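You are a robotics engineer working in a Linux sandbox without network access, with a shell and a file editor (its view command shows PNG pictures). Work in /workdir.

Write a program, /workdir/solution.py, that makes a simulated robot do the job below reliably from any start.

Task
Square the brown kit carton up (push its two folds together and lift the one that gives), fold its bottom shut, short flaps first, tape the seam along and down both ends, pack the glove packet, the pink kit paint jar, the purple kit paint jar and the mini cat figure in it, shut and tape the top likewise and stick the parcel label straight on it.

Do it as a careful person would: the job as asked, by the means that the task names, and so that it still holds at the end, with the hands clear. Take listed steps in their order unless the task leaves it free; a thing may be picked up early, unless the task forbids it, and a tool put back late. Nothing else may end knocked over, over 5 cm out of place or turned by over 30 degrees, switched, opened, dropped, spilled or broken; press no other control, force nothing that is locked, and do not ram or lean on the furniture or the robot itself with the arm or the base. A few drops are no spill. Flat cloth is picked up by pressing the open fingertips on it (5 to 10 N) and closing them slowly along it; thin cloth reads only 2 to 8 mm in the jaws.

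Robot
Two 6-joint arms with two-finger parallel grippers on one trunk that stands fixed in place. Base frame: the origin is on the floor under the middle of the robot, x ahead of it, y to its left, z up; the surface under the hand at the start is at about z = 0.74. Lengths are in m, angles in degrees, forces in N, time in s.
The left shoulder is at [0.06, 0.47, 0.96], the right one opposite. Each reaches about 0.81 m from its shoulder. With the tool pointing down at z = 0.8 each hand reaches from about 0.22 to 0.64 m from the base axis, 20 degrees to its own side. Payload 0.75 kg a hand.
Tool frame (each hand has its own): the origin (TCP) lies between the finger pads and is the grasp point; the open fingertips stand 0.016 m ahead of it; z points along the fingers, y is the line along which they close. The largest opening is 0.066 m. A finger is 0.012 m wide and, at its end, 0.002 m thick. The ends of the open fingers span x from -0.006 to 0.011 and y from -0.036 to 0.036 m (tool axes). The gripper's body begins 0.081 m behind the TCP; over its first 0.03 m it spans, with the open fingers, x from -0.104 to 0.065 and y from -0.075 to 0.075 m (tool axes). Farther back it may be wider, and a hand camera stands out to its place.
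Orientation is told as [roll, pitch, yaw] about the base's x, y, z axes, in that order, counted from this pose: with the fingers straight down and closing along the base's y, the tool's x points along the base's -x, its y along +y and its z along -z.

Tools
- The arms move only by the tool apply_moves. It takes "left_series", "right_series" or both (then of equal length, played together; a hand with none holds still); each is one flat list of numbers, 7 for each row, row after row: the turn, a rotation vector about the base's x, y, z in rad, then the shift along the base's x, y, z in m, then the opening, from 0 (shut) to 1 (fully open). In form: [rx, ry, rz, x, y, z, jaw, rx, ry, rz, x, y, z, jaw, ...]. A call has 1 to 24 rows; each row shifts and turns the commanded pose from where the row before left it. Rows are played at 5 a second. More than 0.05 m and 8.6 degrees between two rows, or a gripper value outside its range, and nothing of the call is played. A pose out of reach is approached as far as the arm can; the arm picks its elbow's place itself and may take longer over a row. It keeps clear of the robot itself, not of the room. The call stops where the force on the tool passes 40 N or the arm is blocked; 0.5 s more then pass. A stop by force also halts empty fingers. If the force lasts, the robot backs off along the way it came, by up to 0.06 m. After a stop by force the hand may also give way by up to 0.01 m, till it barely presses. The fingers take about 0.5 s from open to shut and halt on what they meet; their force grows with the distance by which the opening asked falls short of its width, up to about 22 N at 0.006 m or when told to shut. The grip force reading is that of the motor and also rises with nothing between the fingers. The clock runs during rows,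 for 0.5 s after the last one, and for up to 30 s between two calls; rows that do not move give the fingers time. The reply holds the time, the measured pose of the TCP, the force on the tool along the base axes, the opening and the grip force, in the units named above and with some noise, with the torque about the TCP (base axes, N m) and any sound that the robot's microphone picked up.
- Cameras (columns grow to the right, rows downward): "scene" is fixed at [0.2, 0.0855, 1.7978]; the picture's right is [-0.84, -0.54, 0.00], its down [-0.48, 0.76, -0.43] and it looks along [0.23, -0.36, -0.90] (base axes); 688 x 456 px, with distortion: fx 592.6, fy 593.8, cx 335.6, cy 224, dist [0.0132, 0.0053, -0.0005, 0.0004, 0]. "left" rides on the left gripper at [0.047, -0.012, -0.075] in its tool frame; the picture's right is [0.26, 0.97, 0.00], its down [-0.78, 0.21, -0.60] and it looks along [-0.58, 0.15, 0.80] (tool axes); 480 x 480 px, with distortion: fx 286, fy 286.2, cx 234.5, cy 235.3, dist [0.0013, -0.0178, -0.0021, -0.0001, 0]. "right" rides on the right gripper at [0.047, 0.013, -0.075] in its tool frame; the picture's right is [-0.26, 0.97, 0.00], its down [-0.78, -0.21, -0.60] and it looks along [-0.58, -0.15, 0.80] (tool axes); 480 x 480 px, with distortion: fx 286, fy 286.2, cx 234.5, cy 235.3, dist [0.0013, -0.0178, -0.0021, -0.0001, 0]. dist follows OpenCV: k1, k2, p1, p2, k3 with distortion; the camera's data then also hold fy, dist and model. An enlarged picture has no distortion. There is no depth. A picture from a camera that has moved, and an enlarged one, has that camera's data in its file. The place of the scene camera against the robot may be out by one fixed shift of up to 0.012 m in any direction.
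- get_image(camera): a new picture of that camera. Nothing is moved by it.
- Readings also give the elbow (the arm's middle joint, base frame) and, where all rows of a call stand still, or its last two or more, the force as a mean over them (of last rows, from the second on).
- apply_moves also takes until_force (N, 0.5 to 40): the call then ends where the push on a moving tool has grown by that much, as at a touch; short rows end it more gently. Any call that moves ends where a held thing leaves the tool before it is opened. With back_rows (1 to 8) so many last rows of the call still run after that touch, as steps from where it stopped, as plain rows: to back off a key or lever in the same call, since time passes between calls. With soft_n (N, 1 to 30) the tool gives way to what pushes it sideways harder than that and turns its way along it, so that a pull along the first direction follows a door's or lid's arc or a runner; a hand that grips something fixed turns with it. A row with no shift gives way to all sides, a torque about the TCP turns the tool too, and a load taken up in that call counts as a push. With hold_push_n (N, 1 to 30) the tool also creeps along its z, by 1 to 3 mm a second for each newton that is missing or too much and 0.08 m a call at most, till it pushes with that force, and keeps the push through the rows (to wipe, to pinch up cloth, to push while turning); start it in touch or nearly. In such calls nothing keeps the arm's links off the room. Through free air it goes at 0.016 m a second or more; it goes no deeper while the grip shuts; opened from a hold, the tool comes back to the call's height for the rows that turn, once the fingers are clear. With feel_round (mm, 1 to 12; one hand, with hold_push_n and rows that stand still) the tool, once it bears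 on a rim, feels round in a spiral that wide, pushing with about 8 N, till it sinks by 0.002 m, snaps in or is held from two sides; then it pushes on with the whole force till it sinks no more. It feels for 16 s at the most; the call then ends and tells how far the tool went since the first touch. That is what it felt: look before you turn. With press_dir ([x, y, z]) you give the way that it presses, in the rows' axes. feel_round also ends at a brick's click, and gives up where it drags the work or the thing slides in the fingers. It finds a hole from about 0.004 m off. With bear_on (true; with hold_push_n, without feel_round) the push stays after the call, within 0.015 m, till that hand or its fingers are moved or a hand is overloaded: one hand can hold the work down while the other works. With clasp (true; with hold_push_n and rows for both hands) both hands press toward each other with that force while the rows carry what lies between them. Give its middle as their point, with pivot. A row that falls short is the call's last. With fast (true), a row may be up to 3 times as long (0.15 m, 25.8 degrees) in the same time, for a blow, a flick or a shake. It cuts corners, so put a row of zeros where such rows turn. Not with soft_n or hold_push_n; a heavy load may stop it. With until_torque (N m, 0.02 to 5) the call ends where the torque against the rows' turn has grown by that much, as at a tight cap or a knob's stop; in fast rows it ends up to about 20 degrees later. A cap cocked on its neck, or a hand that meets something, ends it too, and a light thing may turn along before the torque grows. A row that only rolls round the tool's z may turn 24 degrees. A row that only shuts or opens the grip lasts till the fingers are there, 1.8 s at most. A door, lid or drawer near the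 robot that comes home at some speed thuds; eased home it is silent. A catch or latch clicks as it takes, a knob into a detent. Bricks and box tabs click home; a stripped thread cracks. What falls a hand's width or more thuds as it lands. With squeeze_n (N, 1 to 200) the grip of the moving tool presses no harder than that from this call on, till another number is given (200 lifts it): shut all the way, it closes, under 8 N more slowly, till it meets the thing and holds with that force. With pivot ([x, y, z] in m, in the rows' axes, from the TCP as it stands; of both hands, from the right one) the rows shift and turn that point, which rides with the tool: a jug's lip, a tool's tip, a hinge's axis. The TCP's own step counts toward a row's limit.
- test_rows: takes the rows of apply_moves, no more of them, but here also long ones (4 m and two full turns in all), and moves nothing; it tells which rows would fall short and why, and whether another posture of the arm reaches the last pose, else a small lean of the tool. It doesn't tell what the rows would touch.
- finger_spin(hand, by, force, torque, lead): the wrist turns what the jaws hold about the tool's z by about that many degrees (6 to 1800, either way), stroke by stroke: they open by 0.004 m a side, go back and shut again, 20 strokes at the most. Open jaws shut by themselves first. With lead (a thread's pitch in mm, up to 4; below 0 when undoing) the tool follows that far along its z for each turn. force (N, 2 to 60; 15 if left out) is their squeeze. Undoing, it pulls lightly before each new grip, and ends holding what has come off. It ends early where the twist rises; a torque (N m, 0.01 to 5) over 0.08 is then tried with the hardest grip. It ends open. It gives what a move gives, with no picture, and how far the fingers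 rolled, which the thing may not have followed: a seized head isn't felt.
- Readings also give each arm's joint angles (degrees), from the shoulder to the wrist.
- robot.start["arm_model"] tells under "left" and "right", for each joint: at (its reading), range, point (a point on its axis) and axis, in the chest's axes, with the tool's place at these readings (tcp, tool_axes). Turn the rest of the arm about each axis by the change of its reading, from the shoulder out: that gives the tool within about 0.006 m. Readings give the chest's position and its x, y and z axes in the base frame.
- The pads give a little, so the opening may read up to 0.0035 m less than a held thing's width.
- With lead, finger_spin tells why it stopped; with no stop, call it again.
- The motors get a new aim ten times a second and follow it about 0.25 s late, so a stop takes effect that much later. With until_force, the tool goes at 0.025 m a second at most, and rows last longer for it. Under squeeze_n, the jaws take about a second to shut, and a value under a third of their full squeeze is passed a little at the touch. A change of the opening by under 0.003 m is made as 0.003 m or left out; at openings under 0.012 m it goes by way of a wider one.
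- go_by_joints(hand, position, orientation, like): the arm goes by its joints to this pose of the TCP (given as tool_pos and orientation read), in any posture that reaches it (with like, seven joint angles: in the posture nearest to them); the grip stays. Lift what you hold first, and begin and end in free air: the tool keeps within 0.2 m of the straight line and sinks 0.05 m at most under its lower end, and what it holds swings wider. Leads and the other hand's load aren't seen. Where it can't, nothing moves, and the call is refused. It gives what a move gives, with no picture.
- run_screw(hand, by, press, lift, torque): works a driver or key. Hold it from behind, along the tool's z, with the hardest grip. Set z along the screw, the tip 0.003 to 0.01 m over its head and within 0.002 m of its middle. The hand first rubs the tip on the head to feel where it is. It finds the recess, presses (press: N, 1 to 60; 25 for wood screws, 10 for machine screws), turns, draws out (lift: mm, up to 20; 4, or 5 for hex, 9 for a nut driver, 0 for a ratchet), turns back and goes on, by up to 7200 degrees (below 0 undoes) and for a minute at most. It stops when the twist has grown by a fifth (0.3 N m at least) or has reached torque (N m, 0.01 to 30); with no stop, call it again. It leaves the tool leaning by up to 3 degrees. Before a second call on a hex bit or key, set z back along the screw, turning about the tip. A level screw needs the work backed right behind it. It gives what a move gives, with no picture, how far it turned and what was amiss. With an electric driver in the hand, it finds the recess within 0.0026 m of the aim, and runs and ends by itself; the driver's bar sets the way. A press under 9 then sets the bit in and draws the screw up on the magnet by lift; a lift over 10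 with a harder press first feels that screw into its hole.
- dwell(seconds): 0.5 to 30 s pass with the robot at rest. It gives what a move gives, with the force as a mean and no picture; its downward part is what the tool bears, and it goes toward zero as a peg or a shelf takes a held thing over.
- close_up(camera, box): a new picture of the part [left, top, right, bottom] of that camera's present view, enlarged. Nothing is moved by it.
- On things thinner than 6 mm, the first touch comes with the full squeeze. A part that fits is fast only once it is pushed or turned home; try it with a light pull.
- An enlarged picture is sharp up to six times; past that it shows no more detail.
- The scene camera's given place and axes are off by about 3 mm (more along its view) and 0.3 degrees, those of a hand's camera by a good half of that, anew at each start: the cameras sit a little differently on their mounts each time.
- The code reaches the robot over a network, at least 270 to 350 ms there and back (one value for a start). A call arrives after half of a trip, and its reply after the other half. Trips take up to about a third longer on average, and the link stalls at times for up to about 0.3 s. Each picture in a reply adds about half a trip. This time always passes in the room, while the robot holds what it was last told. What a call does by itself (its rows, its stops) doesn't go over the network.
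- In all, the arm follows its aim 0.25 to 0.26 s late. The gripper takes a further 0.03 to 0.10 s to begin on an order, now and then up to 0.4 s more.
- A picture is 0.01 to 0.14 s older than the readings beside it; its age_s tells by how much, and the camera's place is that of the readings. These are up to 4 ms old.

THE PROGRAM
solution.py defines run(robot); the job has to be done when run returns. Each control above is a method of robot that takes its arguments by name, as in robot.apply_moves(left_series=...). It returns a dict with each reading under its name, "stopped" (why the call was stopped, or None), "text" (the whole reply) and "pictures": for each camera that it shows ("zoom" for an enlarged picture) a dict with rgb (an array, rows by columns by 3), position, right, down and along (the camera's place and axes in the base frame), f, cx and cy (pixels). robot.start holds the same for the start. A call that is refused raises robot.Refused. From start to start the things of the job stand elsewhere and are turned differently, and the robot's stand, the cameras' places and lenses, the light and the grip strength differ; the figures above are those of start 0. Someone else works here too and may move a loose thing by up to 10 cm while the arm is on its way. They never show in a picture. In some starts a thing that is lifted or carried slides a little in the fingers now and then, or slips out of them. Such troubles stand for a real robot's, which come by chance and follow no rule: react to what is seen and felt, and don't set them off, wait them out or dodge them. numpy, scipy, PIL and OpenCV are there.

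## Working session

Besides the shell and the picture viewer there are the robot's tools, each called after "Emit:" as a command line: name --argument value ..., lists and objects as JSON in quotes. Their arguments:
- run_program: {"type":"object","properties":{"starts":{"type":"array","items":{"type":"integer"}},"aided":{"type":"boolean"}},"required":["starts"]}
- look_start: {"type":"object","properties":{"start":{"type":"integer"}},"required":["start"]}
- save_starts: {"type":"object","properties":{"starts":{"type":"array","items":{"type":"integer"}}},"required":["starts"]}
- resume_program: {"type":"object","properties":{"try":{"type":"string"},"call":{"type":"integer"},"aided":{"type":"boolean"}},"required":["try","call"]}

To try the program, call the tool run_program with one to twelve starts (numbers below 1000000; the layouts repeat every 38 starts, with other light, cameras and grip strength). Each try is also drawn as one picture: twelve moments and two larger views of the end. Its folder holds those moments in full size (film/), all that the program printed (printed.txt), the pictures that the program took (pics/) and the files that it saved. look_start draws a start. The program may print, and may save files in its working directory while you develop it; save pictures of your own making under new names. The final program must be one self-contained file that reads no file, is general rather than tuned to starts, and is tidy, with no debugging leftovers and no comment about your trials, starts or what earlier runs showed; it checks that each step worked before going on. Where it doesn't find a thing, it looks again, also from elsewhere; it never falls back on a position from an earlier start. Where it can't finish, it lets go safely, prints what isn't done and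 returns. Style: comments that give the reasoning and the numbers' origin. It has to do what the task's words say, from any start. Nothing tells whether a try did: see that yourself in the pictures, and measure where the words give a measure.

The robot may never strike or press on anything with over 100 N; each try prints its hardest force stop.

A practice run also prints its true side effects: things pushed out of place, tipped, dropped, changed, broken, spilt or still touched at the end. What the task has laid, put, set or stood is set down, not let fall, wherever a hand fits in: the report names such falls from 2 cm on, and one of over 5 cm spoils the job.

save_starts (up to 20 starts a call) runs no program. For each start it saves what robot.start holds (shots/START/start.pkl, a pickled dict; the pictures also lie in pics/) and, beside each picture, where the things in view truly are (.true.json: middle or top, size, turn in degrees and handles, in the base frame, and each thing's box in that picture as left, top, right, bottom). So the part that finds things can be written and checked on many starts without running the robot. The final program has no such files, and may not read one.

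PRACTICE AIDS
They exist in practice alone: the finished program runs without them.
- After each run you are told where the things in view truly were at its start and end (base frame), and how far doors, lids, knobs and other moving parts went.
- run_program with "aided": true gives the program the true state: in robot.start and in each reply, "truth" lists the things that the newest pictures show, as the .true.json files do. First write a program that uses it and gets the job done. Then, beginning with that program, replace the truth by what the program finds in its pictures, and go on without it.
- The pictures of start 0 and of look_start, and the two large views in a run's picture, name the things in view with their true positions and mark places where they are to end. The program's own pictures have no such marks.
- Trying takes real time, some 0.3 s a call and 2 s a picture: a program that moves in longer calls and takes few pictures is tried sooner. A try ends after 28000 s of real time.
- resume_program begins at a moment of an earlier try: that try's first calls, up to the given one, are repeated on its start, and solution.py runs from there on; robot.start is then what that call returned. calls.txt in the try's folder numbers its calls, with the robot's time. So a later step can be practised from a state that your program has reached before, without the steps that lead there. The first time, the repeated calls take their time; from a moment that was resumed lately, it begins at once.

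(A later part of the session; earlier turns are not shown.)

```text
truly, at the start (base frame, m): brown kit carton middle [0.421, -0.123, 0.742], turned -95.0 degrees; glove packet middle [0.367, 0.214, 0.753], turned 125.0 degrees; brown kit carton inside top [0.376, -0.12, 0.818], turned -95.0 degrees; kit paint jar middle [0.462, 0.388, 0.765], turned -38.0 degrees; kit paint jar middle [0.478, 0.063, 0.765], turned -57.0 degrees; mini cat figure middle [0.366, 0.07, 0.778], turned -58.0 degrees; parcel label middle [0.649, 0.135, 0.815], turned -84.0 degrees; brown kit carton left bottom flap middle [0.339, -0.082, 0.748], turned to 0.0 degrees (shut 90.0, open 0.0); brown kit carton front bottom flap middle [0.332, -0.116, 0.742], turned to 0.0 degrees (shut 90.0, open 0.0); brown kit carton left wall middle [0.423, -0.088, 0.748], turned to 2.0 degrees (shut 90.0, open 0.0); brown kit carton left top flap middle [0.508, -0.095, 0.748], turned to 0.0 degrees (shut 90.0, open 0.0); brown kit carton back bottom flap middle [0.32, -0.266, 0.751], turned to 0.0 degrees (shut 90.0, open 0.0); brown kit carton front top flap middle [0.509, -0.13, 0.742], turned to 0.0 degrees (shut 90.0, open 0.0); brown kit carton back wall middle [0.409, -0.273, 0.751], turned to 178.0 degrees (shut 90.0, open 0.0); brown kit carton back top flap middle [0.497, -0.28, 0.751], turned to 0.0 degrees (shut 90.0, open 0.0); label feeder middle [0.675, 0.138, 0.777], turned -84.0 degrees
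truly, at the end (base frame, m): brown kit carton middle [0.409, -0.027, 0.792], turned -89.0 degrees; glove packet middle [0.344, -0.079, 0.76], turned -178.0 degrees; brown kit carton inside top [0.332, -0.028, 0.748], turned -89.0 degrees; kit paint jar middle [0.374, -0.023, 0.769], turned -88.0 degrees; kit paint jar middle [0.283, -0.022, 0.769], turned -13.0 degrees; mini cat figure middle [0.554, 0.407, 0.754], turned 61.0 degrees; parcel label middle [0.649, 0.135, 0.815], turned -84.0 degrees; brown kit carton right top flap middle [0.334, -0.142, 0.877], turned to 1.2 degrees (shut 90.0, open 0.0); label feeder middle [0.675, 0.138, 0.777], turned -84.0 degrees; brown kit carton right wall middle [0.334, -0.143, 0.792], turned to 87.4 degrees (shut 90.0, open 0.0); brown kit carton left top flap middle [0.331, 0.081, 0.877], turned to -0.0 degrees (shut 90.0, open 0.0); brown kit carton back top flap middle [0.223, -0.036, 0.862], turned to -60.0 degrees (shut 90.0, open 0.0); brown kit carton left wall middle [0.331, 0.081, 0.792], turned to 87.4 degrees (shut 90.0, open 0.0); brown kit carton right bottom flap middle [0.332, -0.105, 0.746], turned to 89.9 degrees (shut 90.0, open 0.0); red tape gun middle [0.575, -0.559, 0.769], turned 26.0 degrees
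truly, parts that move: brown kit carton left bottom flap turns from 90 (shut) to 0 (open) degrees: 0 at the start, -0.5 to 153.6 on the way, 89.9 at the end; brown kit carton front bottom flap turns from 90 (shut) to 0 (open) degrees: 0 at the start, -1.3 to 90.5 on the way, 90.2 at the end; brown kit carton left wall turns from 90 (shut) to 0 (open) degrees: 2 at the start, 2 to 135 on the way, 87.4 at the end; brown kit carton left top flap turns from 90 (shut) to 0 (open) degrees: 0 at the start, -0.4 to 0.5 on the way, -0 at the end; brown kit carton back bottom flap turns from 90 (shut) to 0 (open) degrees: 0 at the start, -8.3 to 90.4 on the way, 90.2 at the end; brown kit carton front top flap turns from 90 (shut) to 0 (open) degrees: 0 at the start, -99.5 to 6.1 on the way, -58.6 at the end; brown kit carton back wall turns from 90 (shut) to 0 (open) degrees: 178 at the start, 45 to 178 on the way, 92.6 at the end; brown kit carton back top flap turns from 90 (shut) to 0 (open) degrees: 0 at the start, -101.8 to 3.2 on the way, -60 at the end

start 3: the program ran to its end; ended at 1863 s after 1000 calls; force stops 0; side effects: pk label is still touched; picture: runs/116_start3/film.png
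truly, at the start (base frame, m): brown kit carton middle [0.443, -0.247, 0.742], turned -85.0 degrees; glove packet middle [0.301, -0.063, 0.753], turned -104.0 degrees; brown kit carton inside top [0.398, -0.251, 0.818], turned -85.0 degrees; kit paint jar middle [0.382, -0.05, 0.765], turned 103.0 degrees; kit paint jar middle [0.455, 0.175, 0.765], turned -64.0 degrees; mini cat figure middle [0.351, 0.068, 0.778], turned -15.0 degrees; parcel label middle [0.515, -0.009, 0.815], turned -78.0 degrees; label feeder middle [0.541, -0.004, 0.777], turned -78.0 degrees; brown kit carton back wall middle [0.457, -0.396, 0.751], turned to 178.0 degrees (shut 90.0, open 0.0); brown kit carton back bottom flap middle [0.368, -0.405, 0.751], turned to 0.0 degrees (shut 90.0, open 0.0); brown kit carton left wall middle [0.439, -0.212, 0.748], turned to 2.0 degrees (shut 90.0, open 0.0); brown kit carton front bottom flap middle [0.354, -0.255, 0.742], turned to 0.0 degrees (shut 90.0, open 0.0); brown kit carton back top flap middle [0.545, -0.388, 0.751], turned to 0.0 degrees (shut 90.0, open 0.0); brown kit carton left bottom flap middle [0.355, -0.22, 0.748], turned to 0.0 degrees (shut 90.0, open 0.0); brown kit carton front top flap middle [0.531, -0.239, 0.742], turned to 0.0 degrees (shut 90.0, open 0.0); brown kit carton left top flap middle [0.524, -0.204, 0.748], turned to 0.0 degrees (shut 90.0, open 0.0)
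truly, at the end (base frame, m): brown kit carton middle [0.273, -0.163, 0.792], turned 128.0 degrees; mini cat figure middle [0.337, -0.121, 0.782], turned -60.0 degrees; parcel label middle [0.458, -0.018, 0.853], turned -82.0 degrees; brown kit carton back top flap middle [0.36, -0.088, 0.843], turned to 90.4 degrees (shut 90.0, open 0.0); brown kit carton back wall middle [0.391, -0.065, 0.792], turned to 92.5 degrees (shut 90.0, open 0.0); brown kit carton right top flap middle [0.288, -0.055, 0.837], turned to 92.8 degrees (shut 90.0, open 0.0); brown kit carton left top flap middle [0.376, -0.173, 0.835], turned to 95.6 degrees (shut 90.0, open 0.0); brown kit carton front top flap middle [0.303, -0.14, 0.843], turned to 90.4 degrees (shut 90.0, open 0.0); brown kit carton right wall middle [0.263, -0.025, 0.792], turned to 87.5 degrees (shut 90.0, open 0.0); label feeder middle [0.549, -0.006, 0.777], turned -79.0 degrees; brown kit carton left wall middle [0.4, -0.202, 0.792], turned to 87.5 degrees (shut 90.0, open 0.0); brown kit carton front bottom flap middle [0.303, -0.14, 0.742], turned to 90.0 degrees (shut 90.0, open 0.0); leaflet middle [0.761, -0.221, 0.873], turned -83.0 degrees
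truly, parts that move: brown kit carton back wall turns from 90 (shut) to 0 (open) degrees: 178 at the start, 45 to 178 on the way, 92.5 at the end; brown kit carton back bottom flap turns from 90 (shut) to 0 (open) degrees: 0 at the start, -7.5 to 90.4 on the way, 90 at the end; brown kit carton left wall turns from 90 (shut) to 0 (open) degrees: 2 at the start, 2 to 135 on the way, 87.5 at the end; brown kit carton front bottom flap turns from 90 (shut) to 0 (open) degrees: 0 at the start, -1.6 to 90.4 on the way, 90 at the end; brown kit carton back top flap turns from 90 (shut) to 0 (open) degrees: 0 at the start, -99.9 to 90.4 on the way, 90.4 at the end; brown kit carton left bottom flap turns from 90 (shut) to 0 (open) degrees: 0 at the start, 0 to 154.5 on the way, 90.3 at the end; brown kit carton front top flap turns from 90 (shut) to 0 (open) degrees: 0 at the start, -102.1 to 90.5 on the way, 90.4 at the end; brown kit carton left top flap turns from 90 (shut) to 0 (open) degrees: 0 at the start, -0.5 to 158.3 on the way, 95.6 at the end

start 17: the program ran to its end; ended at 1975 s after 1114 calls; force stops 3, the hardest at 40 N; side effects: kit carton back is still touched; kit carton front top is still touched; picture: runs/116_start17/film.png
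truly, at the start (base frame, m): brown kit carton middle [0.402, -0.195, 0.742], turned -78.0 degrees; glove packet middle [0.402, 0.042, 0.753], turned 52.0 degrees; brown kit carton inside top [0.359, -0.204, 0.818], turned -78.0 degrees; kit paint jar middle [0.351, 0.228, 0.765], turned 155.0 degrees; kit paint jar middle [0.304, 0.112, 0.765], turned -158.0 degrees; mini cat figure middle [0.479, 0.254, 0.778], turned -74.0 degrees; parcel label middle [0.527, 0.053, 0.815], turned -61.0 degrees; label feeder middle [0.549, 0.065, 0.777], turned -61.0 degrees; brown kit carton left bottom flap middle [0.312, -0.178, 0.748], turned to 0.0 degrees (shut 90.0, open 0.0); brown kit carton left wall middle [0.395, -0.16, 0.748], turned to 2.0 degrees (shut 90.0, open 0.0); brown kit carton front bottom flap middle [0.315, -0.213, 0.742], turned to 0.0 degrees (shut 90.0, open 0.0); brown kit carton left top flap middle [0.478, -0.143, 0.748], turned to 0.0 degrees (shut 90.0, open 0.0); brown kit carton front top flap middle [0.489, -0.176, 0.742], turned to 0.0 degrees (shut 90.0, open 0.0); brown kit carton back bottom flap middle [0.346, -0.359, 0.751], turned to 0.0 degrees (shut 90.0, open 0.0); brown kit carton back wall middle [0.433, -0.341, 0.751], turned to 178.0 degrees (shut 90.0, open 0.0); brown kit carton back top flap middle [0.52, -0.323, 0.751], turned to 0.0 degrees (shut 90.0, open 0.0)
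truly, at the end (base frame, m): brown kit carton middle [0.294, 0.309, 0.974], turned -30.0 degrees; brown kit carton inside top [0.279, 0.309, 0.887], turned -30.0 degrees; kit paint jar middle [0.262, 0.296, 0.896], turned -161.0 degrees; kit paint jar middle [0.252, 0.271, 0.857], turned -22.0 degrees; mini cat figure middle [0.288, 0.257, 0.854], turned 56.0 degrees; parcel label middle [0.508, 0.092, 0.815], turned -64.0 degrees; brown kit carton front top flap middle [0.282, 0.268, 1.041], turned to -54.4 degrees (shut 90.0, open 0.0); brown kit carton left top flap middle [0.189, 0.278, 0.949], turned to 93.3 degrees (shut 90.0, open 0.0); brown kit carton front bottom flap middle [0.296, 0.33, 0.914], turned to 89.8 degrees (shut 90.0, open 0.0); brown kit carton right top flap middle [0.315, 0.205, 0.923], turned to 97.4 degrees (shut 90.0, open 0.0); brown kit carton left wall middle [0.171, 0.33, 0.928], turned to 87.4 degrees (shut 90.0, open 0.0); brown kit carton left bottom flap middle [0.22, 0.347, 0.897], turned to 89.7 degrees (shut 90.0, open 0.0); brown kit carton right wall middle [0.362, 0.218, 0.895], turned to 87.4 degrees (shut 90.0, open 0.0); brown kit carton right bottom flap middle [0.345, 0.271, 0.873], turned to 89.7 degrees (shut 90.0, open 0.0); brown kit carton back top flap middle [0.21, 0.174, 0.903], turned to 5.3 degrees (shut 90.0, open 0.0); brown kit carton back bottom flap middle [0.271, 0.293, 0.851], turned to 89.8 degrees (shut 90.0, open 0.0)
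truly, parts that move: brown kit carton left bottom flap turns from 90 (shut) to 0 (open) degrees: 0 at the start, 0 to 149.8 on the way, 89.7 at the end; brown kit carton left wall turns from 90 (shut) to 0 (open) degrees: 2 at the start, 2 to 135 on the way, 87.4 at the end; brown kit carton front bottom flap turns from 90 (shut) to 0 (open) degrees: 0 at the start, -0.9 to 90.4 on the way, 89.8 at the end; brown kit carton left top flap turns from 90 (shut) to 0 (open) degrees: 0 at the start, 0 to 156 on the way, 93.3 at the end; brown kit carton front top flap turns from 90 (shut) to 0 (open) degrees: 0 at the start, -103.8 to 6.8 on the way, -54.4 at the end; brown kit carton back bottom flap turns from 90 (shut) to 0 (open) degrees: 0 at the start, -7.8 to 90.4 on the way, 89.8 at the end; brown kit carton back wall turns from 90 (shut) to 0 (open) degrees: 178 at the start, 45 to 178 on the way, 92.6 at the end; brown kit carton back top flap turns from 90 (shut) to 0 (open) degrees: 0 at the start, -100.4 to 37.8 on the way, 5.3 at the end

start 30: the program ran to its end; ended at 2056 s after 1136 calls; force stops 1, the hardest at 40 N; side effects: none; picture: runs/116_start30/film.png
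truly, at the start (base frame, m): brown kit carton middle [0.443, -0.301, 0.742], turned -104.0 degrees; glove packet middle [0.321, 0.128, 0.753], turned -11.0 degrees; brown kit carton inside top [0.4, -0.29, 0.818], turned -104.0 degrees; kit paint jar middle [0.33, -0.113, 0.765], turned -42.0 degrees; kit paint jar middle [0.531, 0.176, 0.765], turned -106.0 degrees; mini cat figure middle [0.515, -0.133, 0.778], turned -91.0 degrees; parcel label middle [0.474, 0.006, 0.815], turned -58.0 degrees; label feeder middle [0.496, 0.02, 0.777], turned -58.0 degrees; brown kit carton back wall middle [0.405, -0.446, 0.751], turned to 178.0 degrees (shut 90.0, open 0.0); brown kit carton left wall middle [0.452, -0.267, 0.748], turned to 2.0 degrees (shut 90.0, open 0.0); brown kit carton back bottom flap middle [0.319, -0.424, 0.751], turned to 0.0 degrees (shut 90.0, open 0.0); brown kit carton front bottom flap middle [0.357, -0.278, 0.742], turned to 0.0 degrees (shut 90.0, open 0.0); brown kit carton left bottom flap middle [0.369, -0.245, 0.748], turned to 0.0 degrees (shut 90.0, open 0.0); brown kit carton back top flap middle [0.491, -0.468, 0.751], turned to 0.0 degrees (shut 90.0, open 0.0); brown kit carton front top flap middle [0.529, -0.323, 0.742], turned to 0.0 degrees (shut 90.0, open 0.0); brown kit carton left top flap middle [0.534, -0.288, 0.748], turned to 0.0 degrees (shut 90.0, open 0.0)
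truly, at the end (base frame, m): brown kit carton middle [0.283, -0.22, 0.792], turned 125.0 degrees; mini cat figure middle [0.349, -0.18, 0.782], turned -54.0 degrees; parcel label middle [0.432, 0.003, 0.794], turned -61.0 degrees; label feeder middle [0.5, 0.018, 0.777], turned -61.0 degrees; brown kit carton back wall middle [0.405, -0.126, 0.792], turned to 92.4 degrees (shut 90.0, open 0.0); brown kit carton right top flap middle [0.303, -0.112, 0.839], turned to 90.9 degrees (shut 90.0, open 0.0); brown kit carton back top flap middle [0.374, -0.148, 0.843], turned to 90.3 degrees (shut 90.0, open 0.0); brown kit carton right wall middle [0.28, -0.081, 0.792], turned to 87.6 degrees (shut 90.0, open 0.0); brown kit carton front top flap middle [0.314, -0.198, 0.843], turned to 90.4 degrees (shut 90.0, open 0.0); brown kit carton left top flap middle [0.385, -0.234, 0.836], turned to 94.4 degrees (shut 90.0, open 0.0); brown kit carton left wall middle [0.408, -0.265, 0.792], turned to 87.6 degrees (shut 90.0, open 0.0); red tape gun middle [0.484, -0.719, 0.769], turned 34.0 degrees
truly, parts that move: brown kit carton back wall turns from 90 (shut) to 0 (open) degrees: 178 at the start, 45 to 178 on the way, 92.4 at the end; brown kit carton left wall turns from 90 (shut) to 0 (open) degrees: 2 at the start, 2 to 135 on the way, 87.6 at the end; brown kit carton back bottom flap turns from 90 (shut) to 0 (open) degrees: 0 at the start, -7.1 to 90.4 on the way, 90 at the end; brown kit carton front bottom flap turns from 90 (shut) to 0 (open) degrees: 0 at the start, -0.5 to 90.5 on the way, 90 at the end; brown kit carton left bottom flap turns from 90 (shut) to 0 (open) degrees: 0 at the start, 0 to 155.7 on the way, 89.8 at the end; brown kit carton back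 top flap turns from 90 (shut) to 0 (open) degrees: 0 at the start, -98.1 to 90.4 on the way, 90.3 at the end; brown kit carton front top flap turns from 90 (shut) to 0 (open) degrees: 0 at the start, -100.3 to 90.4 on the way, 90.4 at the end; brown kit carton left top flap turns from 90 (shut) to 0 (open) degrees: 0 at the start, -2 to 156.7 on the way, 94.4 at the end

start 27: the program ran to its end; ended at 1916 s after 1100 calls; force stops 0; side effects: none; picture: runs/116_start27/film.png
truly, at the start (base frame, m): brown kit carton middle [0.424, -0.255, 0.742], turned -90.0 degrees; glove packet middle [0.4, 0.017, 0.753], turned 10.0 degrees; brown kit carton inside top [0.379, -0.255, 0.818], turned -90.0 degrees; kit paint jar middle [0.482, 0.177, 0.765], turned -88.0 degrees; kit paint jar middle [0.306, 0.015, 0.765], turned -105.0 degrees; mini cat figure middle [0.401, 0.197, 0.778], turned -173.0 degrees; parcel label middle [0.544, 0.045, 0.815], turned -90.0 degrees; brown kit carton left bottom flap middle [0.339, -0.22, 0.748], turned to 0.0 degrees (shut 90.0, open 0.0); brown kit carton front bottom flap middle [0.335, -0.255, 0.742], turned to 0.0 degrees (shut 90.0, open 0.0); brown kit carton left wall middle [0.424, -0.22, 0.748], turned to 2.0 degrees (shut 90.0, open 0.0); label feeder middle [0.57, 0.045, 0.777], turned -90.0 degrees; brown kit carton left top flap middle [0.509, -0.22, 0.748], turned to 0.0 degrees (shut 90.0, open 0.0); brown kit carton back bottom flap middle [0.335, -0.405, 0.751], turned to 0.0 degrees (shut 90.0, open 0.0); brown kit carton front top flap middle [0.513, -0.255, 0.742], turned to 0.0 degrees (shut 90.0, open 0.0); brown kit carton back wall middle [0.424, -0.405, 0.751], turned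 to 178.0 degrees (shut 90.0, open 0.0); brown kit carton back top flap middle [0.513, -0.405, 0.751], turned to 0.0 degrees (shut 90.0, open 0.0)
truly, at the end (base frame, m): brown kit carton middle [0.303, -0.167, 0.792], turned 128.0 degrees; kit paint jar middle [0.337, -0.155, 0.769], turned 160.0 degrees; mini cat figure middle [0.371, -0.11, 0.782], turned 119.0 degrees; parcel label middle [0.384, -0.101, 0.845], turned -142.0 degrees; brown kit carton left top flap middle [0.405, -0.176, 0.839], turned to 90.7 degrees (shut 90.0, open 0.0); brown kit carton front top flap middle [0.333, -0.144, 0.843], turned to 90.3 degrees (shut 90.0, open 0.0); brown kit carton left wall middle [0.43, -0.205, 0.792], turned to 87.5 degrees (shut 90.0, open 0.0); brown kit carton right top flap middle [0.317, -0.058, 0.839], turned to 90.1 degrees (shut 90.0, open 0.0); brown kit carton right wall middle [0.292, -0.029, 0.792], turned to 87.5 degrees (shut 90.0, open 0.0); brown kit carton back top flap middle [0.389, -0.091, 0.843], turned to 90.3 degrees (shut 90.0, open 0.0); brown kit carton front bottom flap middle [0.333, -0.144, 0.742], turned to 90.0 degrees (shut 90.0, open 0.0); red tape gun middle [0.448, -0.685, 0.769], turned 11.0 degrees; brown kit carton back wall middle [0.419, -0.067, 0.792], turned to 92.5 degrees (shut 90.0, open 0.0); label feeder middle [0.57, 0.045, 0.777], turned -90.0 degrees
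truly, parts that move: brown kit carton left bottom flap turns from 90 (shut) to 0 (open) degrees: 0 at the start, 0 to 154.3 on the way, 89.9 at the end; brown kit carton front bottom flap turns from 90 (shut) to 0 (open) degrees: 0 at the start, -1.5 to 90.4 on the way, 90 at the end; brown kit carton left wall turns from 90 (shut) to 0 (open) degrees: 2 at the start, 2 to 135 on the way, 87.5 at the end; brown kit carton left top flap turns from 90 (shut) to 0 (open) degrees: 0 at the start, -0.8 to 150.5 on the way, 90.7 at the end; brown kit carton back bottom flap turns from 90 (shut) to 0 (open) degrees: 0 at the start, -7.5 to 90.4 on the way, 90 at the end; brown kit carton front top flap turns from 90 (shut) to 0 (open) degrees: 0 at the start, -102.8 to 90.3 on the way, 90.3 at the end; brown kit carton back wall turns from 90 (shut) to 0 (open) degrees: 178 at the start, 45 to 178 on the way, 92.5 at the end; brown kit carton back top flap turns from 90 (shut) to 0 (open) degrees: 0 at the start, -100.7 to 90.4 on the way, 90.3 at the end

start 10: the program ran to its end; ended at 1827 s after 1039 calls; force stops 0; side effects: none; picture: runs/116_start10/film.png
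truly, at the start (base frame, m): glove packet middle [0.38, 0.165, 0.753], turned 102.0 degrees; brown kit carton inside top [0.415, -0.138, 0.818], turned -110.0 degrees; kit paint jar middle [0.592, 0.019, 0.765], turned -49.0 degrees; kit paint jar middle [0.388, 0.039, 0.765], turned 171.0 degrees; mini cat figure middle [0.475, 0.086, 0.778], turned 109.0 degrees; parcel label middle [0.585, 0.148, 0.815], turned -68.0 degrees; brown kit carton back wall middle [0.405, -0.294, 0.751], turned to 178.0 degrees (shut 90.0, open 0.0); brown kit carton left wall middle [0.468, -0.12, 0.748], turned to 2.0 degrees (shut 90.0, open 0.0); brown kit carton front bottom flap middle [0.373, -0.123, 0.742], turned to 0.0 degrees (shut 90.0, open 0.0); brown kit carton back bottom flap middle [0.322, -0.264, 0.751], turned to 0.0 degrees (shut 90.0, open 0.0); brown kit carton left bottom flap middle [0.389, -0.091, 0.748], turned to 0.0 degrees (shut 90.0, open 0.0); brown kit carton front top flap middle [0.54, -0.184, 0.742], turned to 0.0 degrees (shut 90.0, open 0.0); brown kit carton back top flap middle [0.489, -0.325, 0.751], turned to 0.0 degrees (shut 90.0, open 0.0); brown kit carton left top flap middle [0.548, -0.15, 0.748], turned to 0.0 degrees (shut 90.0, open 0.0); leaflet middle [0.791, -0.152, 0.873], turned -92.0 degrees
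truly, at the end (base frame, m): brown kit carton middle [0.302, -0.158, 0.792], turned 115.0 degrees; mini cat figure middle [0.367, -0.131, 0.782], turned -65.0 degrees; parcel label middle [0.406, -0.104, 0.846], turned -154.0 degrees; brown kit carton left top flap middle [0.401, -0.19, 0.838], turned to 91.5 degrees (shut 90.0, open 0.0); brown kit carton left wall middle [0.419, -0.224, 0.792], turned to 87.8 degrees (shut 90.0, open 0.0); brown kit carton front top flap middle [0.337, -0.142, 0.843], turned to 90.2 degrees (shut 90.0, open 0.0); brown kit carton right wall middle [0.323, -0.022, 0.792], turned to 87.8 degrees (shut 90.0, open 0.0); brown kit carton right top flap middle [0.34, -0.056, 0.839], turned to 90.0 degrees (shut 90.0, open 0.0); brown kit carton back top flap middle [0.404, -0.104, 0.843], turned to 90.3 degrees (shut 90.0, open 0.0); label feeder middle [0.609, 0.158, 0.777], turned -68.0 degrees; brown kit carton back wall middle [0.439, -0.087, 0.792], turned to 92.2 degrees (shut 90.0, open 0.0)
truly, parts that move: brown kit carton back wall turns from 90 (shut) to 0 (open) degrees: 178 at the start, 45 to 178 on the way, 92.2 at the end; brown kit carton left wall turns from 90 (shut) to 0 (open) degrees: 2 at the start, 2 to 135 on the way, 87.8 at the end; brown kit carton front bottom flap turns from 90 (shut) to 0 (open) degrees: 0 at the start, -0.7 to 90.4 on the way, 90 at the end; brown kit carton back bottom flap turns from 90 (shut) to 0 (open) degrees: 0 at the start, -10 to 90.4 on the way, 90 at the end; brown kit carton left bottom flap turns from 90 (shut) to 0 (open) degrees: 0 at the start, 0 to 153.7 on the way, 89.7 at the end; brown kit carton front top flap turns from 90 (shut) to 0 (open) degrees: 0 at the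 start, -102.2 to 90.3 on the way, 90.2 at the end; brown kit carton back top flap turns from 90 (shut) to 0 (open) degrees: 0 at the start, -100.9 to 90.4 on the way, 90.3 at the end; brown kit carton left top flap turns from 90 (shut) to 0 (open) degrees: 0 at the start, -0.5 to 157.8 on the way, 91.5 at the end
```

```bash
cd /workdir; for d in runs/116_start*; do echo "$(basename $d) $(tail -1 $d/cks.txt) | $(grep -E 'TROUBLE|ERROR' $d/log.txt)"; done; for s in 23 25; do echo == $s; cat runs/116_start$s/log.txt | cut -c1-260; done
```

```text
116_start10 stick_label 1039 1826 | 
116_start17 shut_top 1062 1866 | TROUBLE seal_top Trouble('the carton is not to be seen as it should stand') seal_top>seal>insist>find_box>find_box 
116_start19 stick_label 1228 2203 | 
116_start22 stick_label 1091 1941 | 
116_start23 make_room 89 161 | TROUBLE square_up Trouble('the carton does not open') square_up>insist 
116_start25  | TROUBLE survey Trouble('the purple jar is not to be seen') survey>survey>find_again>find_again 
116_start26 stick_label 977 1792 | 
116_start27 stick_label 1100 1915 | 
116_start3 put_back 990 1840 | TROUBLE take_label Trouble('the left hand cannot reach [ 0.41 -0.02  0.96]') take_label>shift>move>move 
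116_start30 put_back 1100 1978 | TROUBLE take_label Trouble('the left hand has no room') take_label>prefer>best>best 
116_start33 stick_label 1075 1946 | 
116_start36 flip 506 955 | TROUBLE fill Trouble('the cat figure does not stay in the fingers') fill>pack>pack 
== 23
flat [409, -89, 740] h-90.9 a2.0 gauge [-1, 0, 0] -0.1 edges 0.272 0.464 labe[1, 0, 0] tape[-1, 2, 0] pink[2, -2] purp[-1, -1] glov[0, -1, 0] cat [-1, -2, 6]
100 square_up [441,-47] h-98.7 a2.0 moved[24,0],-8
113 square_up [496,-64] h-114.6 a2.0
125 square_up [525,-87] h-109.0 a2.0 moved[-17,2],6
137 square_up [476,-55] h-109.1 a2.0
152 square_up [492,-66] h-114.3 a2.0
165 square_up [529,-88] h-109.9 a2.0 moved[-13,1],5
175 square_up [476,-58] h-110.0 a2.0
188 square_up [490,-55] h-113.4 a2.0 moved[-2,9],2
202 square_up [492,-64] h-114.6 a2.0
211 square_up [525,-87] h-109.4 a2.0 moved[-17,2],6
221 square_up [498,-27] h-109.2 a2.0
234 square_up [517,-39] h-114.0 a2.0
245 square_up [530,-65] h-112.8 a2.0 moved[-12,24],2
254 square_up [536,-34] h-112.1 a2.0 ERR[-1,0],-1.3
269 square_up [541,-38] h-114.0 a2.0
284 square_up [538,-36] h-112.7 a2.0
298 square_up [542,-38] h-115.7 a2.0
307 square_up [549,-96] h-116.2 a2.0 moved[7,-7],-1
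TROUBLE square_up Trouble('the carton does not open') square_up>insist 
== 25
TROUBLE survey Trouble('the purple jar is not to be seen') survey>survey>find_again>find_again tail: cannot open 'runs/116_start25/cks.txt' for reading: No such file or directory
```

```bash
cd /workdir; cat src/h_pack.py src/j_open.py
```

```text
# ---------------------------------------------------------------- packing
# The short flaps sweep through both ends of the carton when they are pressed in. Only the flat
# packet may lie there; the jars and the cat stand in a row across the middle. The packet goes
# in tilted by 15 degrees, which keeps the hand's rail off the short flap above it.

FLOOR = -HEIGHT - 0.0005  # in the middle; the short flaps raise it by a board at the ends
# The places are those for a packet at the near end; the row keeps 9 mm away from it.
PLACES = {
    PACKET: [pose((0.046, y, FLOOR + BOARD + 0.0195), rot(Y, -15) @ rot(Z, 90)) for y in (0.012, -0.012)],
    PINK: [pose((-0.009, 0.047, FLOOR + 0.025), rot(Z, yaw)) for yaw in (90, 70, 110)],
    PURPLE: [pose((-0.009, -0.047, FLOOR + 0.025), rot(Z, yaw)) for yaw in (90, 70, 110)],
    CAT: [pose((-0.004, 0, FLOOR + 0.0385))]}
# How far over its middle each is held, and the squeeze in N; the packet is of thin card.
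HOLDS = {PACKET: (0.013, 7), PINK: (0.019, 14), PURPLE: (0.019, 14), CAT: (0.0275, 10)}
PARKED = 0.17  # the work on the carton stays to the right of this y


class Packer(Folder):
    def plan_carry(self, side, name, goals, exact):
        """The tool's poses at both ends and the goal, for the best way to bring a thing to one of
        these goals; None if there is none. Only the packet has to be gripped in one direction."""
        frame, size, boxes = self.places[name], SIZES[name], self.around([name])
        yaws = (0, 180) if name == PACKET or name == CAT and exact else range(0, 360, 10)
        picks = [frame @ pose(R=rot(Z, yaw)) for yaw in yaws]
        puts = [goal @ pose(R=rot(Z, yaw)) for goal in goals for yaw in ((0, 180) if exact else range(0, 360, 30))]
        plans = []
        for lean in (0, 8, -8, 16, -16, 24, -24) + (34, -34, 44, -44, 54, -54, 62, -62) * (not exact):
            hold = tool((HOLDS[name][0] + (1e-4 * abs(lean) if abs(lean) < 50 else -0.004)) * Z, rot(Y, lean) @ -Z, Y)
            rate = lambda frames, rise, width: self.rate(side, [[shifted(K @ hold, rise * Z), K @ hold] for K in frames], boxes, width)
            room, pick = rate(picks, 0.07, OPENING if len(yaws) > 2 else min(size[1] + 0.018, OPENING))
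            if room > 0.003:
                room_there, put = rate(puts, 0.1, size[1] + 0.008)
                if room_there > 0.003:
                    goal = puts[put] @ inv(picks[pick]) @ frame
                    plans.append((min(room, room_there, 0.0095) - 1e-4 * abs(lean), picks[pick] @ hold, puts[put] @ hold, goal))
                    if min(room, room_there) >= 0.0095:
                        break
        return max(plans, key=lambda plan: plan[0])[1:] if plans else None

    def descend(self, side, T, speed=0.08):
        """Goes straight to T from a settled pose, and tells whether nothing was in the way."""
        free = self.move({side: T}, speed=speed) and norm(self.arms[side].lag) < 0.009
        if free:
            self.settle(side, tries=2)
        return free

    def pick(self, side, name, T):
        """Takes a thing with the tool at T, as corrected by a last look, and tells whether it has it."""
        arm, size = self.arms[side], SIZES[name]
        self.travel(side, shifted(T, 0.07 * Z), self.around(), OPENING if size[1] > 0.04 else 0.056)
        self.settle(side)
        correction = self.check_place(side, name)
        if correction is None or arm.joints_for(correction @ T, 0.002) is None or arm.joints_for(shifted(correction @ T, 0.07 * Z), 0.002) is None:
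            return False
        T = correction @ T
        self.move({side: shifted(T, 0.045 * Z)})
        self.settle(side)
        if self.descend(side, T):
            self.grip(side, 0, rest=3, squeeze_n=HOLDS[name][1])
            if abs(arm.width - size[1]) < 0.011 and self.shift(side, 0.07 * Z) and arm.width > 0.02:
                arm.load = at(inv(T) @ self.places.pop(name), box_points(size))
                return True
        self.release(side, OPENING)
        return False

    def rise_clear(self, side):
        """Lifts the load over its neighbours, as the arm sags when it sets out sideways."""
        arm = self.arms[side]
        heights = [(self.room(side, self.around()).clearance(q), rise) for rise in (0, 0.02, 0.04)
                   for q in [arm.joints_for(shifted(arm.goal, rise * Z), 0.002)] if q is not None]
        rise = max(heights, key=lambda height: min(height[0], 0.025) - 0.1 * height[1], default=(0, 0))[1]
        return not rise or self.shift(side, rise * Z)

    def release(self, side, width):
        """The fingers open wide only when they are over the neighbours, before the hand goes up."""
        arm = self.arms[side]
        arm.load = np.zeros((0, 3))
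        self.grip(side, min(arm.width + 0.011, width), rest=2)
        self.shift(side, 0.007 * Z)
        self.grip(side, width)
        self.shift(side, 0.11 * Z if arm.goal[2, 3] < 0.83 else 0.03 * Z)

    def carry(self, side, name, plan, aside=0 * X):
        """Tries to bring a thing to its goal, and tells whether it was set down there. Where
        something is in the way, it tries again that much aside."""
        arm, start, (pick, put, goal) = self.arms[side], self.places[name], plan
        if not self.pick(side, name, pick):
            return False
        above = shifted(put, (0.115 if self.boxed(goal) else 0.06) * Z)
        try:
            held = self.rise_clear(side) and self.travel(side, above, self.around())
        except Trouble:  # it goes back to where it came from
            held, above, put, goal = True, arm.goal, pick, start
        if held:
            for k in range(3):
                self.settle(side)
                held = self.descend(side, shifted(put, k * aside + 0.01 * Z))
                if held or arm.width < 0.02 or k == 2:
                    break
                self.move({side: shifted(above, (k + 1) * aside)}, speed=0.08)
            held = held and self.move({side: shifted(put, k * aside - 0.001 * Z)}, speed=0.03)
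        held = held and arm.width > 0.02
        self.places[name] = standing(*(goal if held else arm.tcp)[:2, 3], TABLE + SIZES[name][2] / 2,
                                     heading(goal[:3, 0]) * (name in (PACKET, CAT)))
        self.release(side, min(max(arm.width, 0.03) + 0.02, OPENING))
        if not held:
            self.find_again(name)
        return held

    def boxed(self, frame):
        return isinstance(self.box, Box) and (np.abs(at(inv(self.box.frame), frame[:3, 3]))[:2] < (LENGTH / 2, WIDTH / 2)).all()

    def plan_parking(self, side, name, reserved=()):
        """A way to a spot that lies on the table and leaves a finger's room round the thing: on the
        left, or for the right hand in the middle, from where the left one takes it on."""
        xs = np.arange(0.28, 0.61, 0.012)
        xs, ys = (xs, np.arange(0.45, PARKED + 0.005, -0.012)) if side == 'left' else (xs[:9:2], np.arange(0.04, -0.09, -0.02))
        others, reach = self.around([name]) + list(reserved), max(SIZES[name][:2]) / 2
        spots = [pose((x, y, TABLE + SIZES[name][2] / 2)) for y in ys for x in xs
                 if min(x - self.front, self.left_edge - y) > reach + 0.014
                 and gap(vec(x, y, TABLE + 0.005)[None], others) > reach + 0.028]
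        return self.plan_carry(side, name, spots[:5], False)

    def clear_table(self, reserved):
        """Parks the things to pack on the left, out of the carton's way and clear of these boxes."""
        def in_way(name):
            return self.places[name][1, 3] < PARKED or gap(at(self.places[name], box_points(SIZES[name])), reserved) < 0.015

        for _ in range(16):
            names = sorted(filter(in_way, HOLDS), key=lambda name: -self.places[name][1, 3])
            plans = ((side, name, self.plan_parking(side, name, reserved)) for side in HANDS for name in (names if side == 'left' else names[::-1]))
            side, name, plan = next((choice for choice in plans if choice[2]), (None,) * 3)
            if not names:
                return
            if plan is None:
                break
            self.carry(side, name, plan)
            if side == 'right' or self.places[name][1, 3] < PARKED:
                self.go_home(side)
        raise Trouble('the table cannot be cleared for the carton')

    def pack(self):
        ends = [self.box.frame @ pose(R=rot(Z, turn)) for turn in (180, 0)]
        for name, places in PLACES.items():
            for _ in range(6):
                # What can't be gripped as it has to go in is first put where it can.
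                plan = (self.plan_carry('left', name, [end @ place for end in ends for place in places], True)
                        or self.plan_parking('left', name))
                if plan is None:
                    raise Trouble(f'the {name} cannot be put in')
                self.carry('left', name, plan, -0.004 * ends[0][:3, 0])
                if self.boxed(self.places[name]):
                    break
            else:
                raise Trouble(f'the {name} does not stay in the fingers')
            ends = [max(ends, key=lambda end: at(inv(end), self.places[name][:3, 3])[0])]
            del self.places[name]

# ---------------------------------------------------------------- squaring the carton up
# Pushed from both folds the flat carton only tilts, so its lower layer is held down. The long flap
# below juts out 3.5 mm beyond the short one above, and the left fingertip presses on that ledge.
# The right hand pushes the other fold toward the first and lifts it. The creases spring back by
# over 50 degrees, so it goes on to where they end, at 135 degrees.

LEDGE = vec(0.12, -FLAT_HALF + 0.0015, BOARD)
SWING = (8, 16, 25, 35, 46, 58, 72, 86, 100, 112, 122, 130, 138)
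FLAT_POINTS = np.vstack([border(0, FLAT_LENGTH, -FLAT_HALF, FLAT_HALF, 0.01, -0.001, 0.012), rectangle(0, FLAT_LENGTH, -0.1, 0.1, 0.01, 0.06)])
FLAT_MIDDLE = vec(FLAT_LENGTH / 2, 0, 0)
FLAT_SPOTS = {'left': vec(0.02, -0.105, 0.008), 'right': vec(0.2, 0, FLAT_TOP)}
# The space that the flaps sweep, from 65 mm up and less the 8 mm that a hand is asked to keep.
SWEPT = pose((0.13, 0, 0.115)), (0.48, 2 * FLAT_HALF - 0.016, 0.1)
# The hand goes 25 mm lower than it is checked at, so the arms' platform is taken that much higher.
PLATFORM = shifted(FURNITURE[1][0], 0.025 * Z), FURNITURE[1][1]


class Opener(Taper):
    feeder_was = gun_was = None

    def on_ledge(self, frame, lean, aside, sign, out=0.0, rise=0.0):
        """The left tool, leaning away from the upper layer, with its leading corner on the ledge."""
        way = rot(Z, -aside)
        corner = LEDGE + vec(0, -out, rise) + way @ vec(0.005 * np.sign(aside), 0.002 * cos(lean), 0.002 * sin(lean))
        return frame @ fingers(corner, way @ Y * sin(lean) - Z * cos(lean), sign * Z)

    def under_wall(self, tube, lean, aside, sign, angle, radius=0.125, along=-0.07, rise=0.0):
        """The open right tool with its lower fingertip under the wall at the fold that gives. It is
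        nearly in line with the ledge, so that its push doesn't turn the carton."""
        z = tube.frame[:3, :3] @ rot(Z, aside) @ (-X * sin(lean) - Z * cos(lean))
        T = fingers(tube.on_wall(angle, radius, along) + rise * Z, z, sign * Z)
        return shifted(T, sign * T[:3, 1] * (OPENING / 2 + 0.002))

    def plan_opening(self, tube):
        """The room left by the best way for both hands, and the ways."""
        boxes, frame = self.things(), tube.frame
        pins = list(product((44, 40), (20, 0, 30, 40), (1, -1)))
        paths = [[self.on_ledge(frame, *way, out, 0.016) for out in (0, 0.024)] for way in pins]
        room, pin = self.rate('left', paths, boxes + [(frame @ SWEPT[0], SWEPT[1]), PLATFORM], enough=0.015)
        lifts = list(product((44, 36), (0, 15, -15), (1, -1)))
        paths = [[self.under_wall(tube, *way, angle) for angle in (138, 90, 45)] + [self.under_wall(tube, *way, 0, 0.172, -0.1, 0.02)]
                 for way in lifts]
        more, lift = self.rate('right', paths, boxes + [PLATFORM], OPENING, enough=0.015) if room > 0 else (-1, None)
        # Close to its shoulder the right arm is too stiff to feel for the table.
        more = min(more, (norm((at(frame, (FLAT_LENGTH + 0.025, -0.1, 0)) - SHOULDER['right'])[:2]) - 0.2) / 3)
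        return (min(room, more), pins[pin], lifts[lift]) if more > 0 else (-1, None, None)

    def swing_room(self, frame):
        """The room for the carton to swing over, and for the right fingertip on the table."""
        swept = np.vstack([FLAT_POINTS] + [np.linspace((-k, -FLAT_HALF, k), (-k, FLAT_HALF, k), 14) for k in (0.04, 0.075, 0.11)])
        return min(gap(at(frame, swept), self.things()) + 0.002, at(frame, (FLAT_LENGTH + 0.022, -0.1, 0))[0] - self.front)

    def opening_room(self, frame):
        return min(self.plan_opening(Tube(frame))[0], self.swing_room(frame), 0.012)

    def opening_place(self):
        """The place with the most room for all that, and among equals the one with the least turn."""
        def worth(room, enough):  # the last 5 mm count most
            return min(room - enough, 0) + 6 * min(room - 0.005, 0)

        places, now = [], heading(self.box.frame[:3, 0])
        for x, y, yaw in product(np.arange(0.29, 0.385, 0.008), np.arange(-0.19, -0.07, 0.015), (now, *range(-115, -69, 6))):
            frame = standing(x, y, TABLE, yaw) @ pose(-LEDGE * vec(1, 1, 0))
            effort = 1e-4 * abs(yaw - now) + 0.002 * (yaw != now) + 0.04 * abs(y + 0.12)
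            places.append((worth(self.swing_room(frame), 0.025) - effort, frame))
        best = (-0.15, self.box.frame)
        for score, frame in sorted(places, key=lambda place: -place[0]):
            if score > best[0]:
                best = max(best, (score + 2 * worth(self.plan_opening(Tube(frame))[0], 0.015), frame), key=lambda place: place[0])
        return best[1]

    def plan_room(self):
        """How far the feeder has to go to the left and the gun to the right for the carton to open."""
        places, best = self.places, (-2, None)
        for effort, (feeder, gun) in enumerate(((0, 0), (0.035, 0), (0, 0.1), (0.035, 0.1), (0.07, 0), (0.1, 0), (0.1, 0.1))):
            if best[0] < 0.007 - 0.0005 * effort:
                self.places = {LEAFLET: places[LEAFLET], FEEDER: places[FEEDER] @ pose(-feeder * X), GUN: shifted(places[GUN], -gun * Y)}
                best = max(best, (min(self.opening_room(self.opening_place()), 0.007) - 0.0005 * effort, (feeder, gun)))
        self.places = places
        return best[1]

    def push_feeder(self, goal, within):
        """Pushes the feeder along its x till it is level with the goal. The open fingers meet it
        at two points, 4 cm over the table, so that it neither turns nor tips."""
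        for _ in range(4):
            frame = self.places[FEEDER]
            far = at(inv(frame), goal[:3, 3])[0]
            if abs(far) < within:
                return
            side, way = 'right' if far < 0 else 'left', np.sign(far) * X

            def path(lean, aside, sign):
                z = rot(Z, aside) @ way * sin(lean) - Z * cos(lean)
                T = fingers(vec(0, 0.0265, -0.035) - way * (SIZES[FEEDER][0] / 2 + 0.004), z, sign * np.cross(z, way))
                return [frame @ shifted(T, along * way + rise * Z) for along, rise in ((-0.025, 0.06), (-0.025, 0), (abs(far), 0))]

            options = product((25, 35, 45), (0, 25, -25, 50, -50), (1, -1))
            above, first, last = path(*self.best(side, path, options, self.around([FEEDER]), OPENING))
            self.travel(side, above, self.around(), OPENING)
            if self.check_place(None, FEEDER) is not None:
                self.settle(side)
                self.move({side: first}, speed=0.08)
                # The stretched arm yields by 35 mm under the 5 N that it takes.
                self.trace({side: [between(first, last, min(k / 8, 1)) for k in range(1, 12)]}, 0.045, 0.03)
                self.places[FEEDER] = frame @ pose(way * ((self.arms[side].tcp - first)[:3, 3] @ frame[:3, :3] @ way - 0.025))
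                self.move({side: [between(first, last, 0.2), between(above, last, 0.2)]}, speed=0.06)
            self.go_home(side)
            self.check_place(None, FEEDER)
        raise Trouble('the label feeder cannot be pushed aside')

    def make_room(self):
        feeder, gun = self.plan_room()
        self.feeder_was = self.places[FEEDER]
        swept = self.feeder_was @ pose(-feeder / 2 * X) @ MIDDLES[FEEDER], np.add(SIZES[FEEDER], feeder * X)
        self.clear_table([swept] if feeder else [])
        self.push_feeder(self.feeder_was @ pose(-feeder * X), 0.01)
        if gun:
            self.park_gun()

    def park_gun(self):
        if self.gun_was is None and self.places[GUN][1, 3] > -0.58:
            self.gun_was = self.places[GUN]
            self.move_gun(shifted(self.gun_was, -0.1 * Y))

    def put_back(self):
        """What was moved aside has to end within 5 cm of its place."""
        self.push_feeder(self.feeder_was, 0.04)
        if self.gun_was is not None:
            self.move_gun(self.gun_was)

    def bring_flat(self, goal):
        """One fingertip can only shift the flat carton. It is turned by two, at a place where the
        left hand reaches it."""
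        start, things = self.box.frame, self.things()
        unturned = shifted(start, at(goal, FLAT_MIDDLE) - at(start, FLAT_MIDDLE))

        def merit(turning):
            stations = [start, *turning, goal]
            points = np.vstack([at(between(A, B, k / 5), FLAT_POINTS) for A, B in zip(stations, stations[1:]) for k in range(1, 6)])
            reach = max(norm((at(K, FLAT_SPOTS['left']) - SHOULDER['left'])[:2]) for K in turning)
            room = min(gap(points, things), points[:, 0].min() - self.front + 0.08, 0.02)  # it may overhang a little
            way = sum(norm((B - A)[:3, 3]) + 0.2 * (A is not B) for A, B in zip(stations, stations[1:]))
            return room - 3 * max(reach - LEFT_REACH - 0.005, 0) - 0.01 * way

        def pull(goal):
            # From a spot ahead of its middle, the carton trails straight behind.
            ahead = unit(at(inv(start) @ goal, FLAT_MIDDLE) - FLAT_MIDDLE + 1e-9) * vec(0.03, 0.045, 0)
            self.slide({'right': FLAT_MIDDLE + ahead + FLAT_TOP * Z}, goal, rise)

        rise, self.box.angle = WIDTH * sin(self.box.angle - 2), 2  # the fingers press it flat again
        if abs(wrap(heading(goal[:3, 0]) - heading(start[:3, 0]))) < 1:
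            return pull(goal)
        offsets = [vec(x, y, 0) for x, y in product(np.arange(-0.15, 0.151, 0.025), repeat=2)]
        first, second = max(((A, B) for offset in offsets for A in (start, shifted(unturned, offset))
                             for B in (goal, shifted(goal, offset))), key=merit)
        if first is not start:
            return pull(first)
        self.slide(FLAT_SPOTS, second, rise)

    def feel_table(self, side, T, width):
        """By how much higher than at T the fingertip meets the table; it ends 8 mm above it."""
        self.travel(side, shifted(T, 0.035 * Z), self.around(), width)
        self.move({side: shifted(T, 0.006 * Z)})
        self.settle(side)
        error = self.lower([side], 4, 0.035) - T[2, 3]
        self.move({side: shifted(T, (error + 0.008) * Z)})
        return error

    def pin_ledge(self, way, height):
        """Comes in at that height over the lower flap till the upper one stops it, and presses down
        there. Gives how far over the ledge the fingertip then stands: it is 3.5 mm lower on the
        table and 7.5 mm higher on the upper flap."""
        frame = self.box.frame
        error = self.feel_table('left', self.on_ledge(frame, *way, 0.024, -BOARD), 0)
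        place = lambda out, rise: self.on_ledge(frame, *way, out, rise + error)
        self.trace({'left': [place(out, height) for out in (0.02, 0.017, 0.014, 0.011, 0.008, 0.005, 0.001, -0.004, -0.008)]}, 0.012)
        self.shift('left', -Z * (height + 0.017), speed=0.03)
        _, pushed, miss = (self.left.tcp - place(0, 0))[:3, 3] @ frame[:3, :3]
        self.box.frame = frame @ pose(max(pushed - 0.003, 0) * Y)
        # It takes about 8 N to keep the carton from sliding away from the other hand.
        self.shift('left', -Z * np.clip(0.021 - self.left.lag[2], 0, 0.012), speed=0.03)
        return miss

    def lift_fold(self, way, error):
        """The fingertip doesn't fit under the fold at first and only takes it by its edge, from
        which it would slip later on. So it lifts twice, the second time from farther beneath."""
        place = lambda angle, radius, along, rise=0.0: self.under_wall(self.box, *way, angle, radius, along, rise + error)
        self.trace({'right': [place(0, radius, -0.1, 0.003) for radius in (0.172, 0.167, 0.162)]}, 0.012)
        extra = (self.right.goal - place(0, 0.162, -0.1, 0.003))[:3, 3]
        path = [place(0, 0.142, -0.1, 0.003)] + [place(angle, 0.139, -0.1) for angle in (4, 10, 20, 32, 45)]
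        if not self.move({'right': [shifted(T, extra) for T in path]}, speed=0.04, rest=12):
            return
        self.move({'right': [place(angle, 0.15, -0.1) for angle in (32, 20, 8)] + [place(6, 0.16, -0.07)]}, speed=0.06)
        self.trace({'right': [place(angle, 0.125, -0.07) for angle in SWING]}, most=0.008)
        self.call('dwell', seconds=4)
        self.box.angle = 88
        self.move({'right': [place(angle, 0.125, -0.07) for angle in (122, 105, 88, 72, 60)]}, speed=0.07)

    def square_up(self):
        height, goal, slides = 0.0025, None, 0

        def step():
            nonlocal height, goal, slides
            room = self.opening_room(self.box.frame)
            if room < 0.012:
                goal = self.opening_place() if goal is None else goal
                # The longer it takes to get the carton there, the less room will do.
                if room < max(self.opening_room(goal) - 0.002 - 0.001 * slides, 0.001):
                    slides += 1
                    return self.bring_flat(goal)
            _, pin, lift = self.plan_opening(self.box)
            error = self.feel_table('right', self.under_wall(self.box, *lift, 0, 0.175, -0.1), OPENING)
            miss = self.pin_ledge(pin, height)
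            if -0.002 < miss < 0.003:
                self.lift_fold(lift, error)
            else:
                height = np.clip(height - 0.0015 * np.sign(miss), -0.001, 0.006)
            self.back_off('right')
            self.back_off('left', by=0.06)

        self.insist(step, lambda: self.box.angle > 70, 'the carton does not open', 18)

    def stand_up(self, goal):
        """Takes the upper bottom flap and stands the carton on its top flaps. The hand holds on."""
        tube, self.box = self.box, self.box.as_box()
        centre = pose(-HEIGHT / 2 * Z)
        raised = [pose((*K[:2, 3], 0.93), K[:3, :3]) for K in (self.box.frame @ centre, goal @ centre)]
        stations = [between(*raised, k / 4) @ inv(centre) for k in range(5)] + [shifted(goal, 0.012 * Z)]
        try:
            self.pinch('right', 'left', stations, (-24, -30))
        except Trouble:
            self.box = tube
            raise
        self.drag(['right'], stations)
        self.lower(['right'])
        self.box.frame = shifted(goal, self.right.lag * (1, 1, 0))
```

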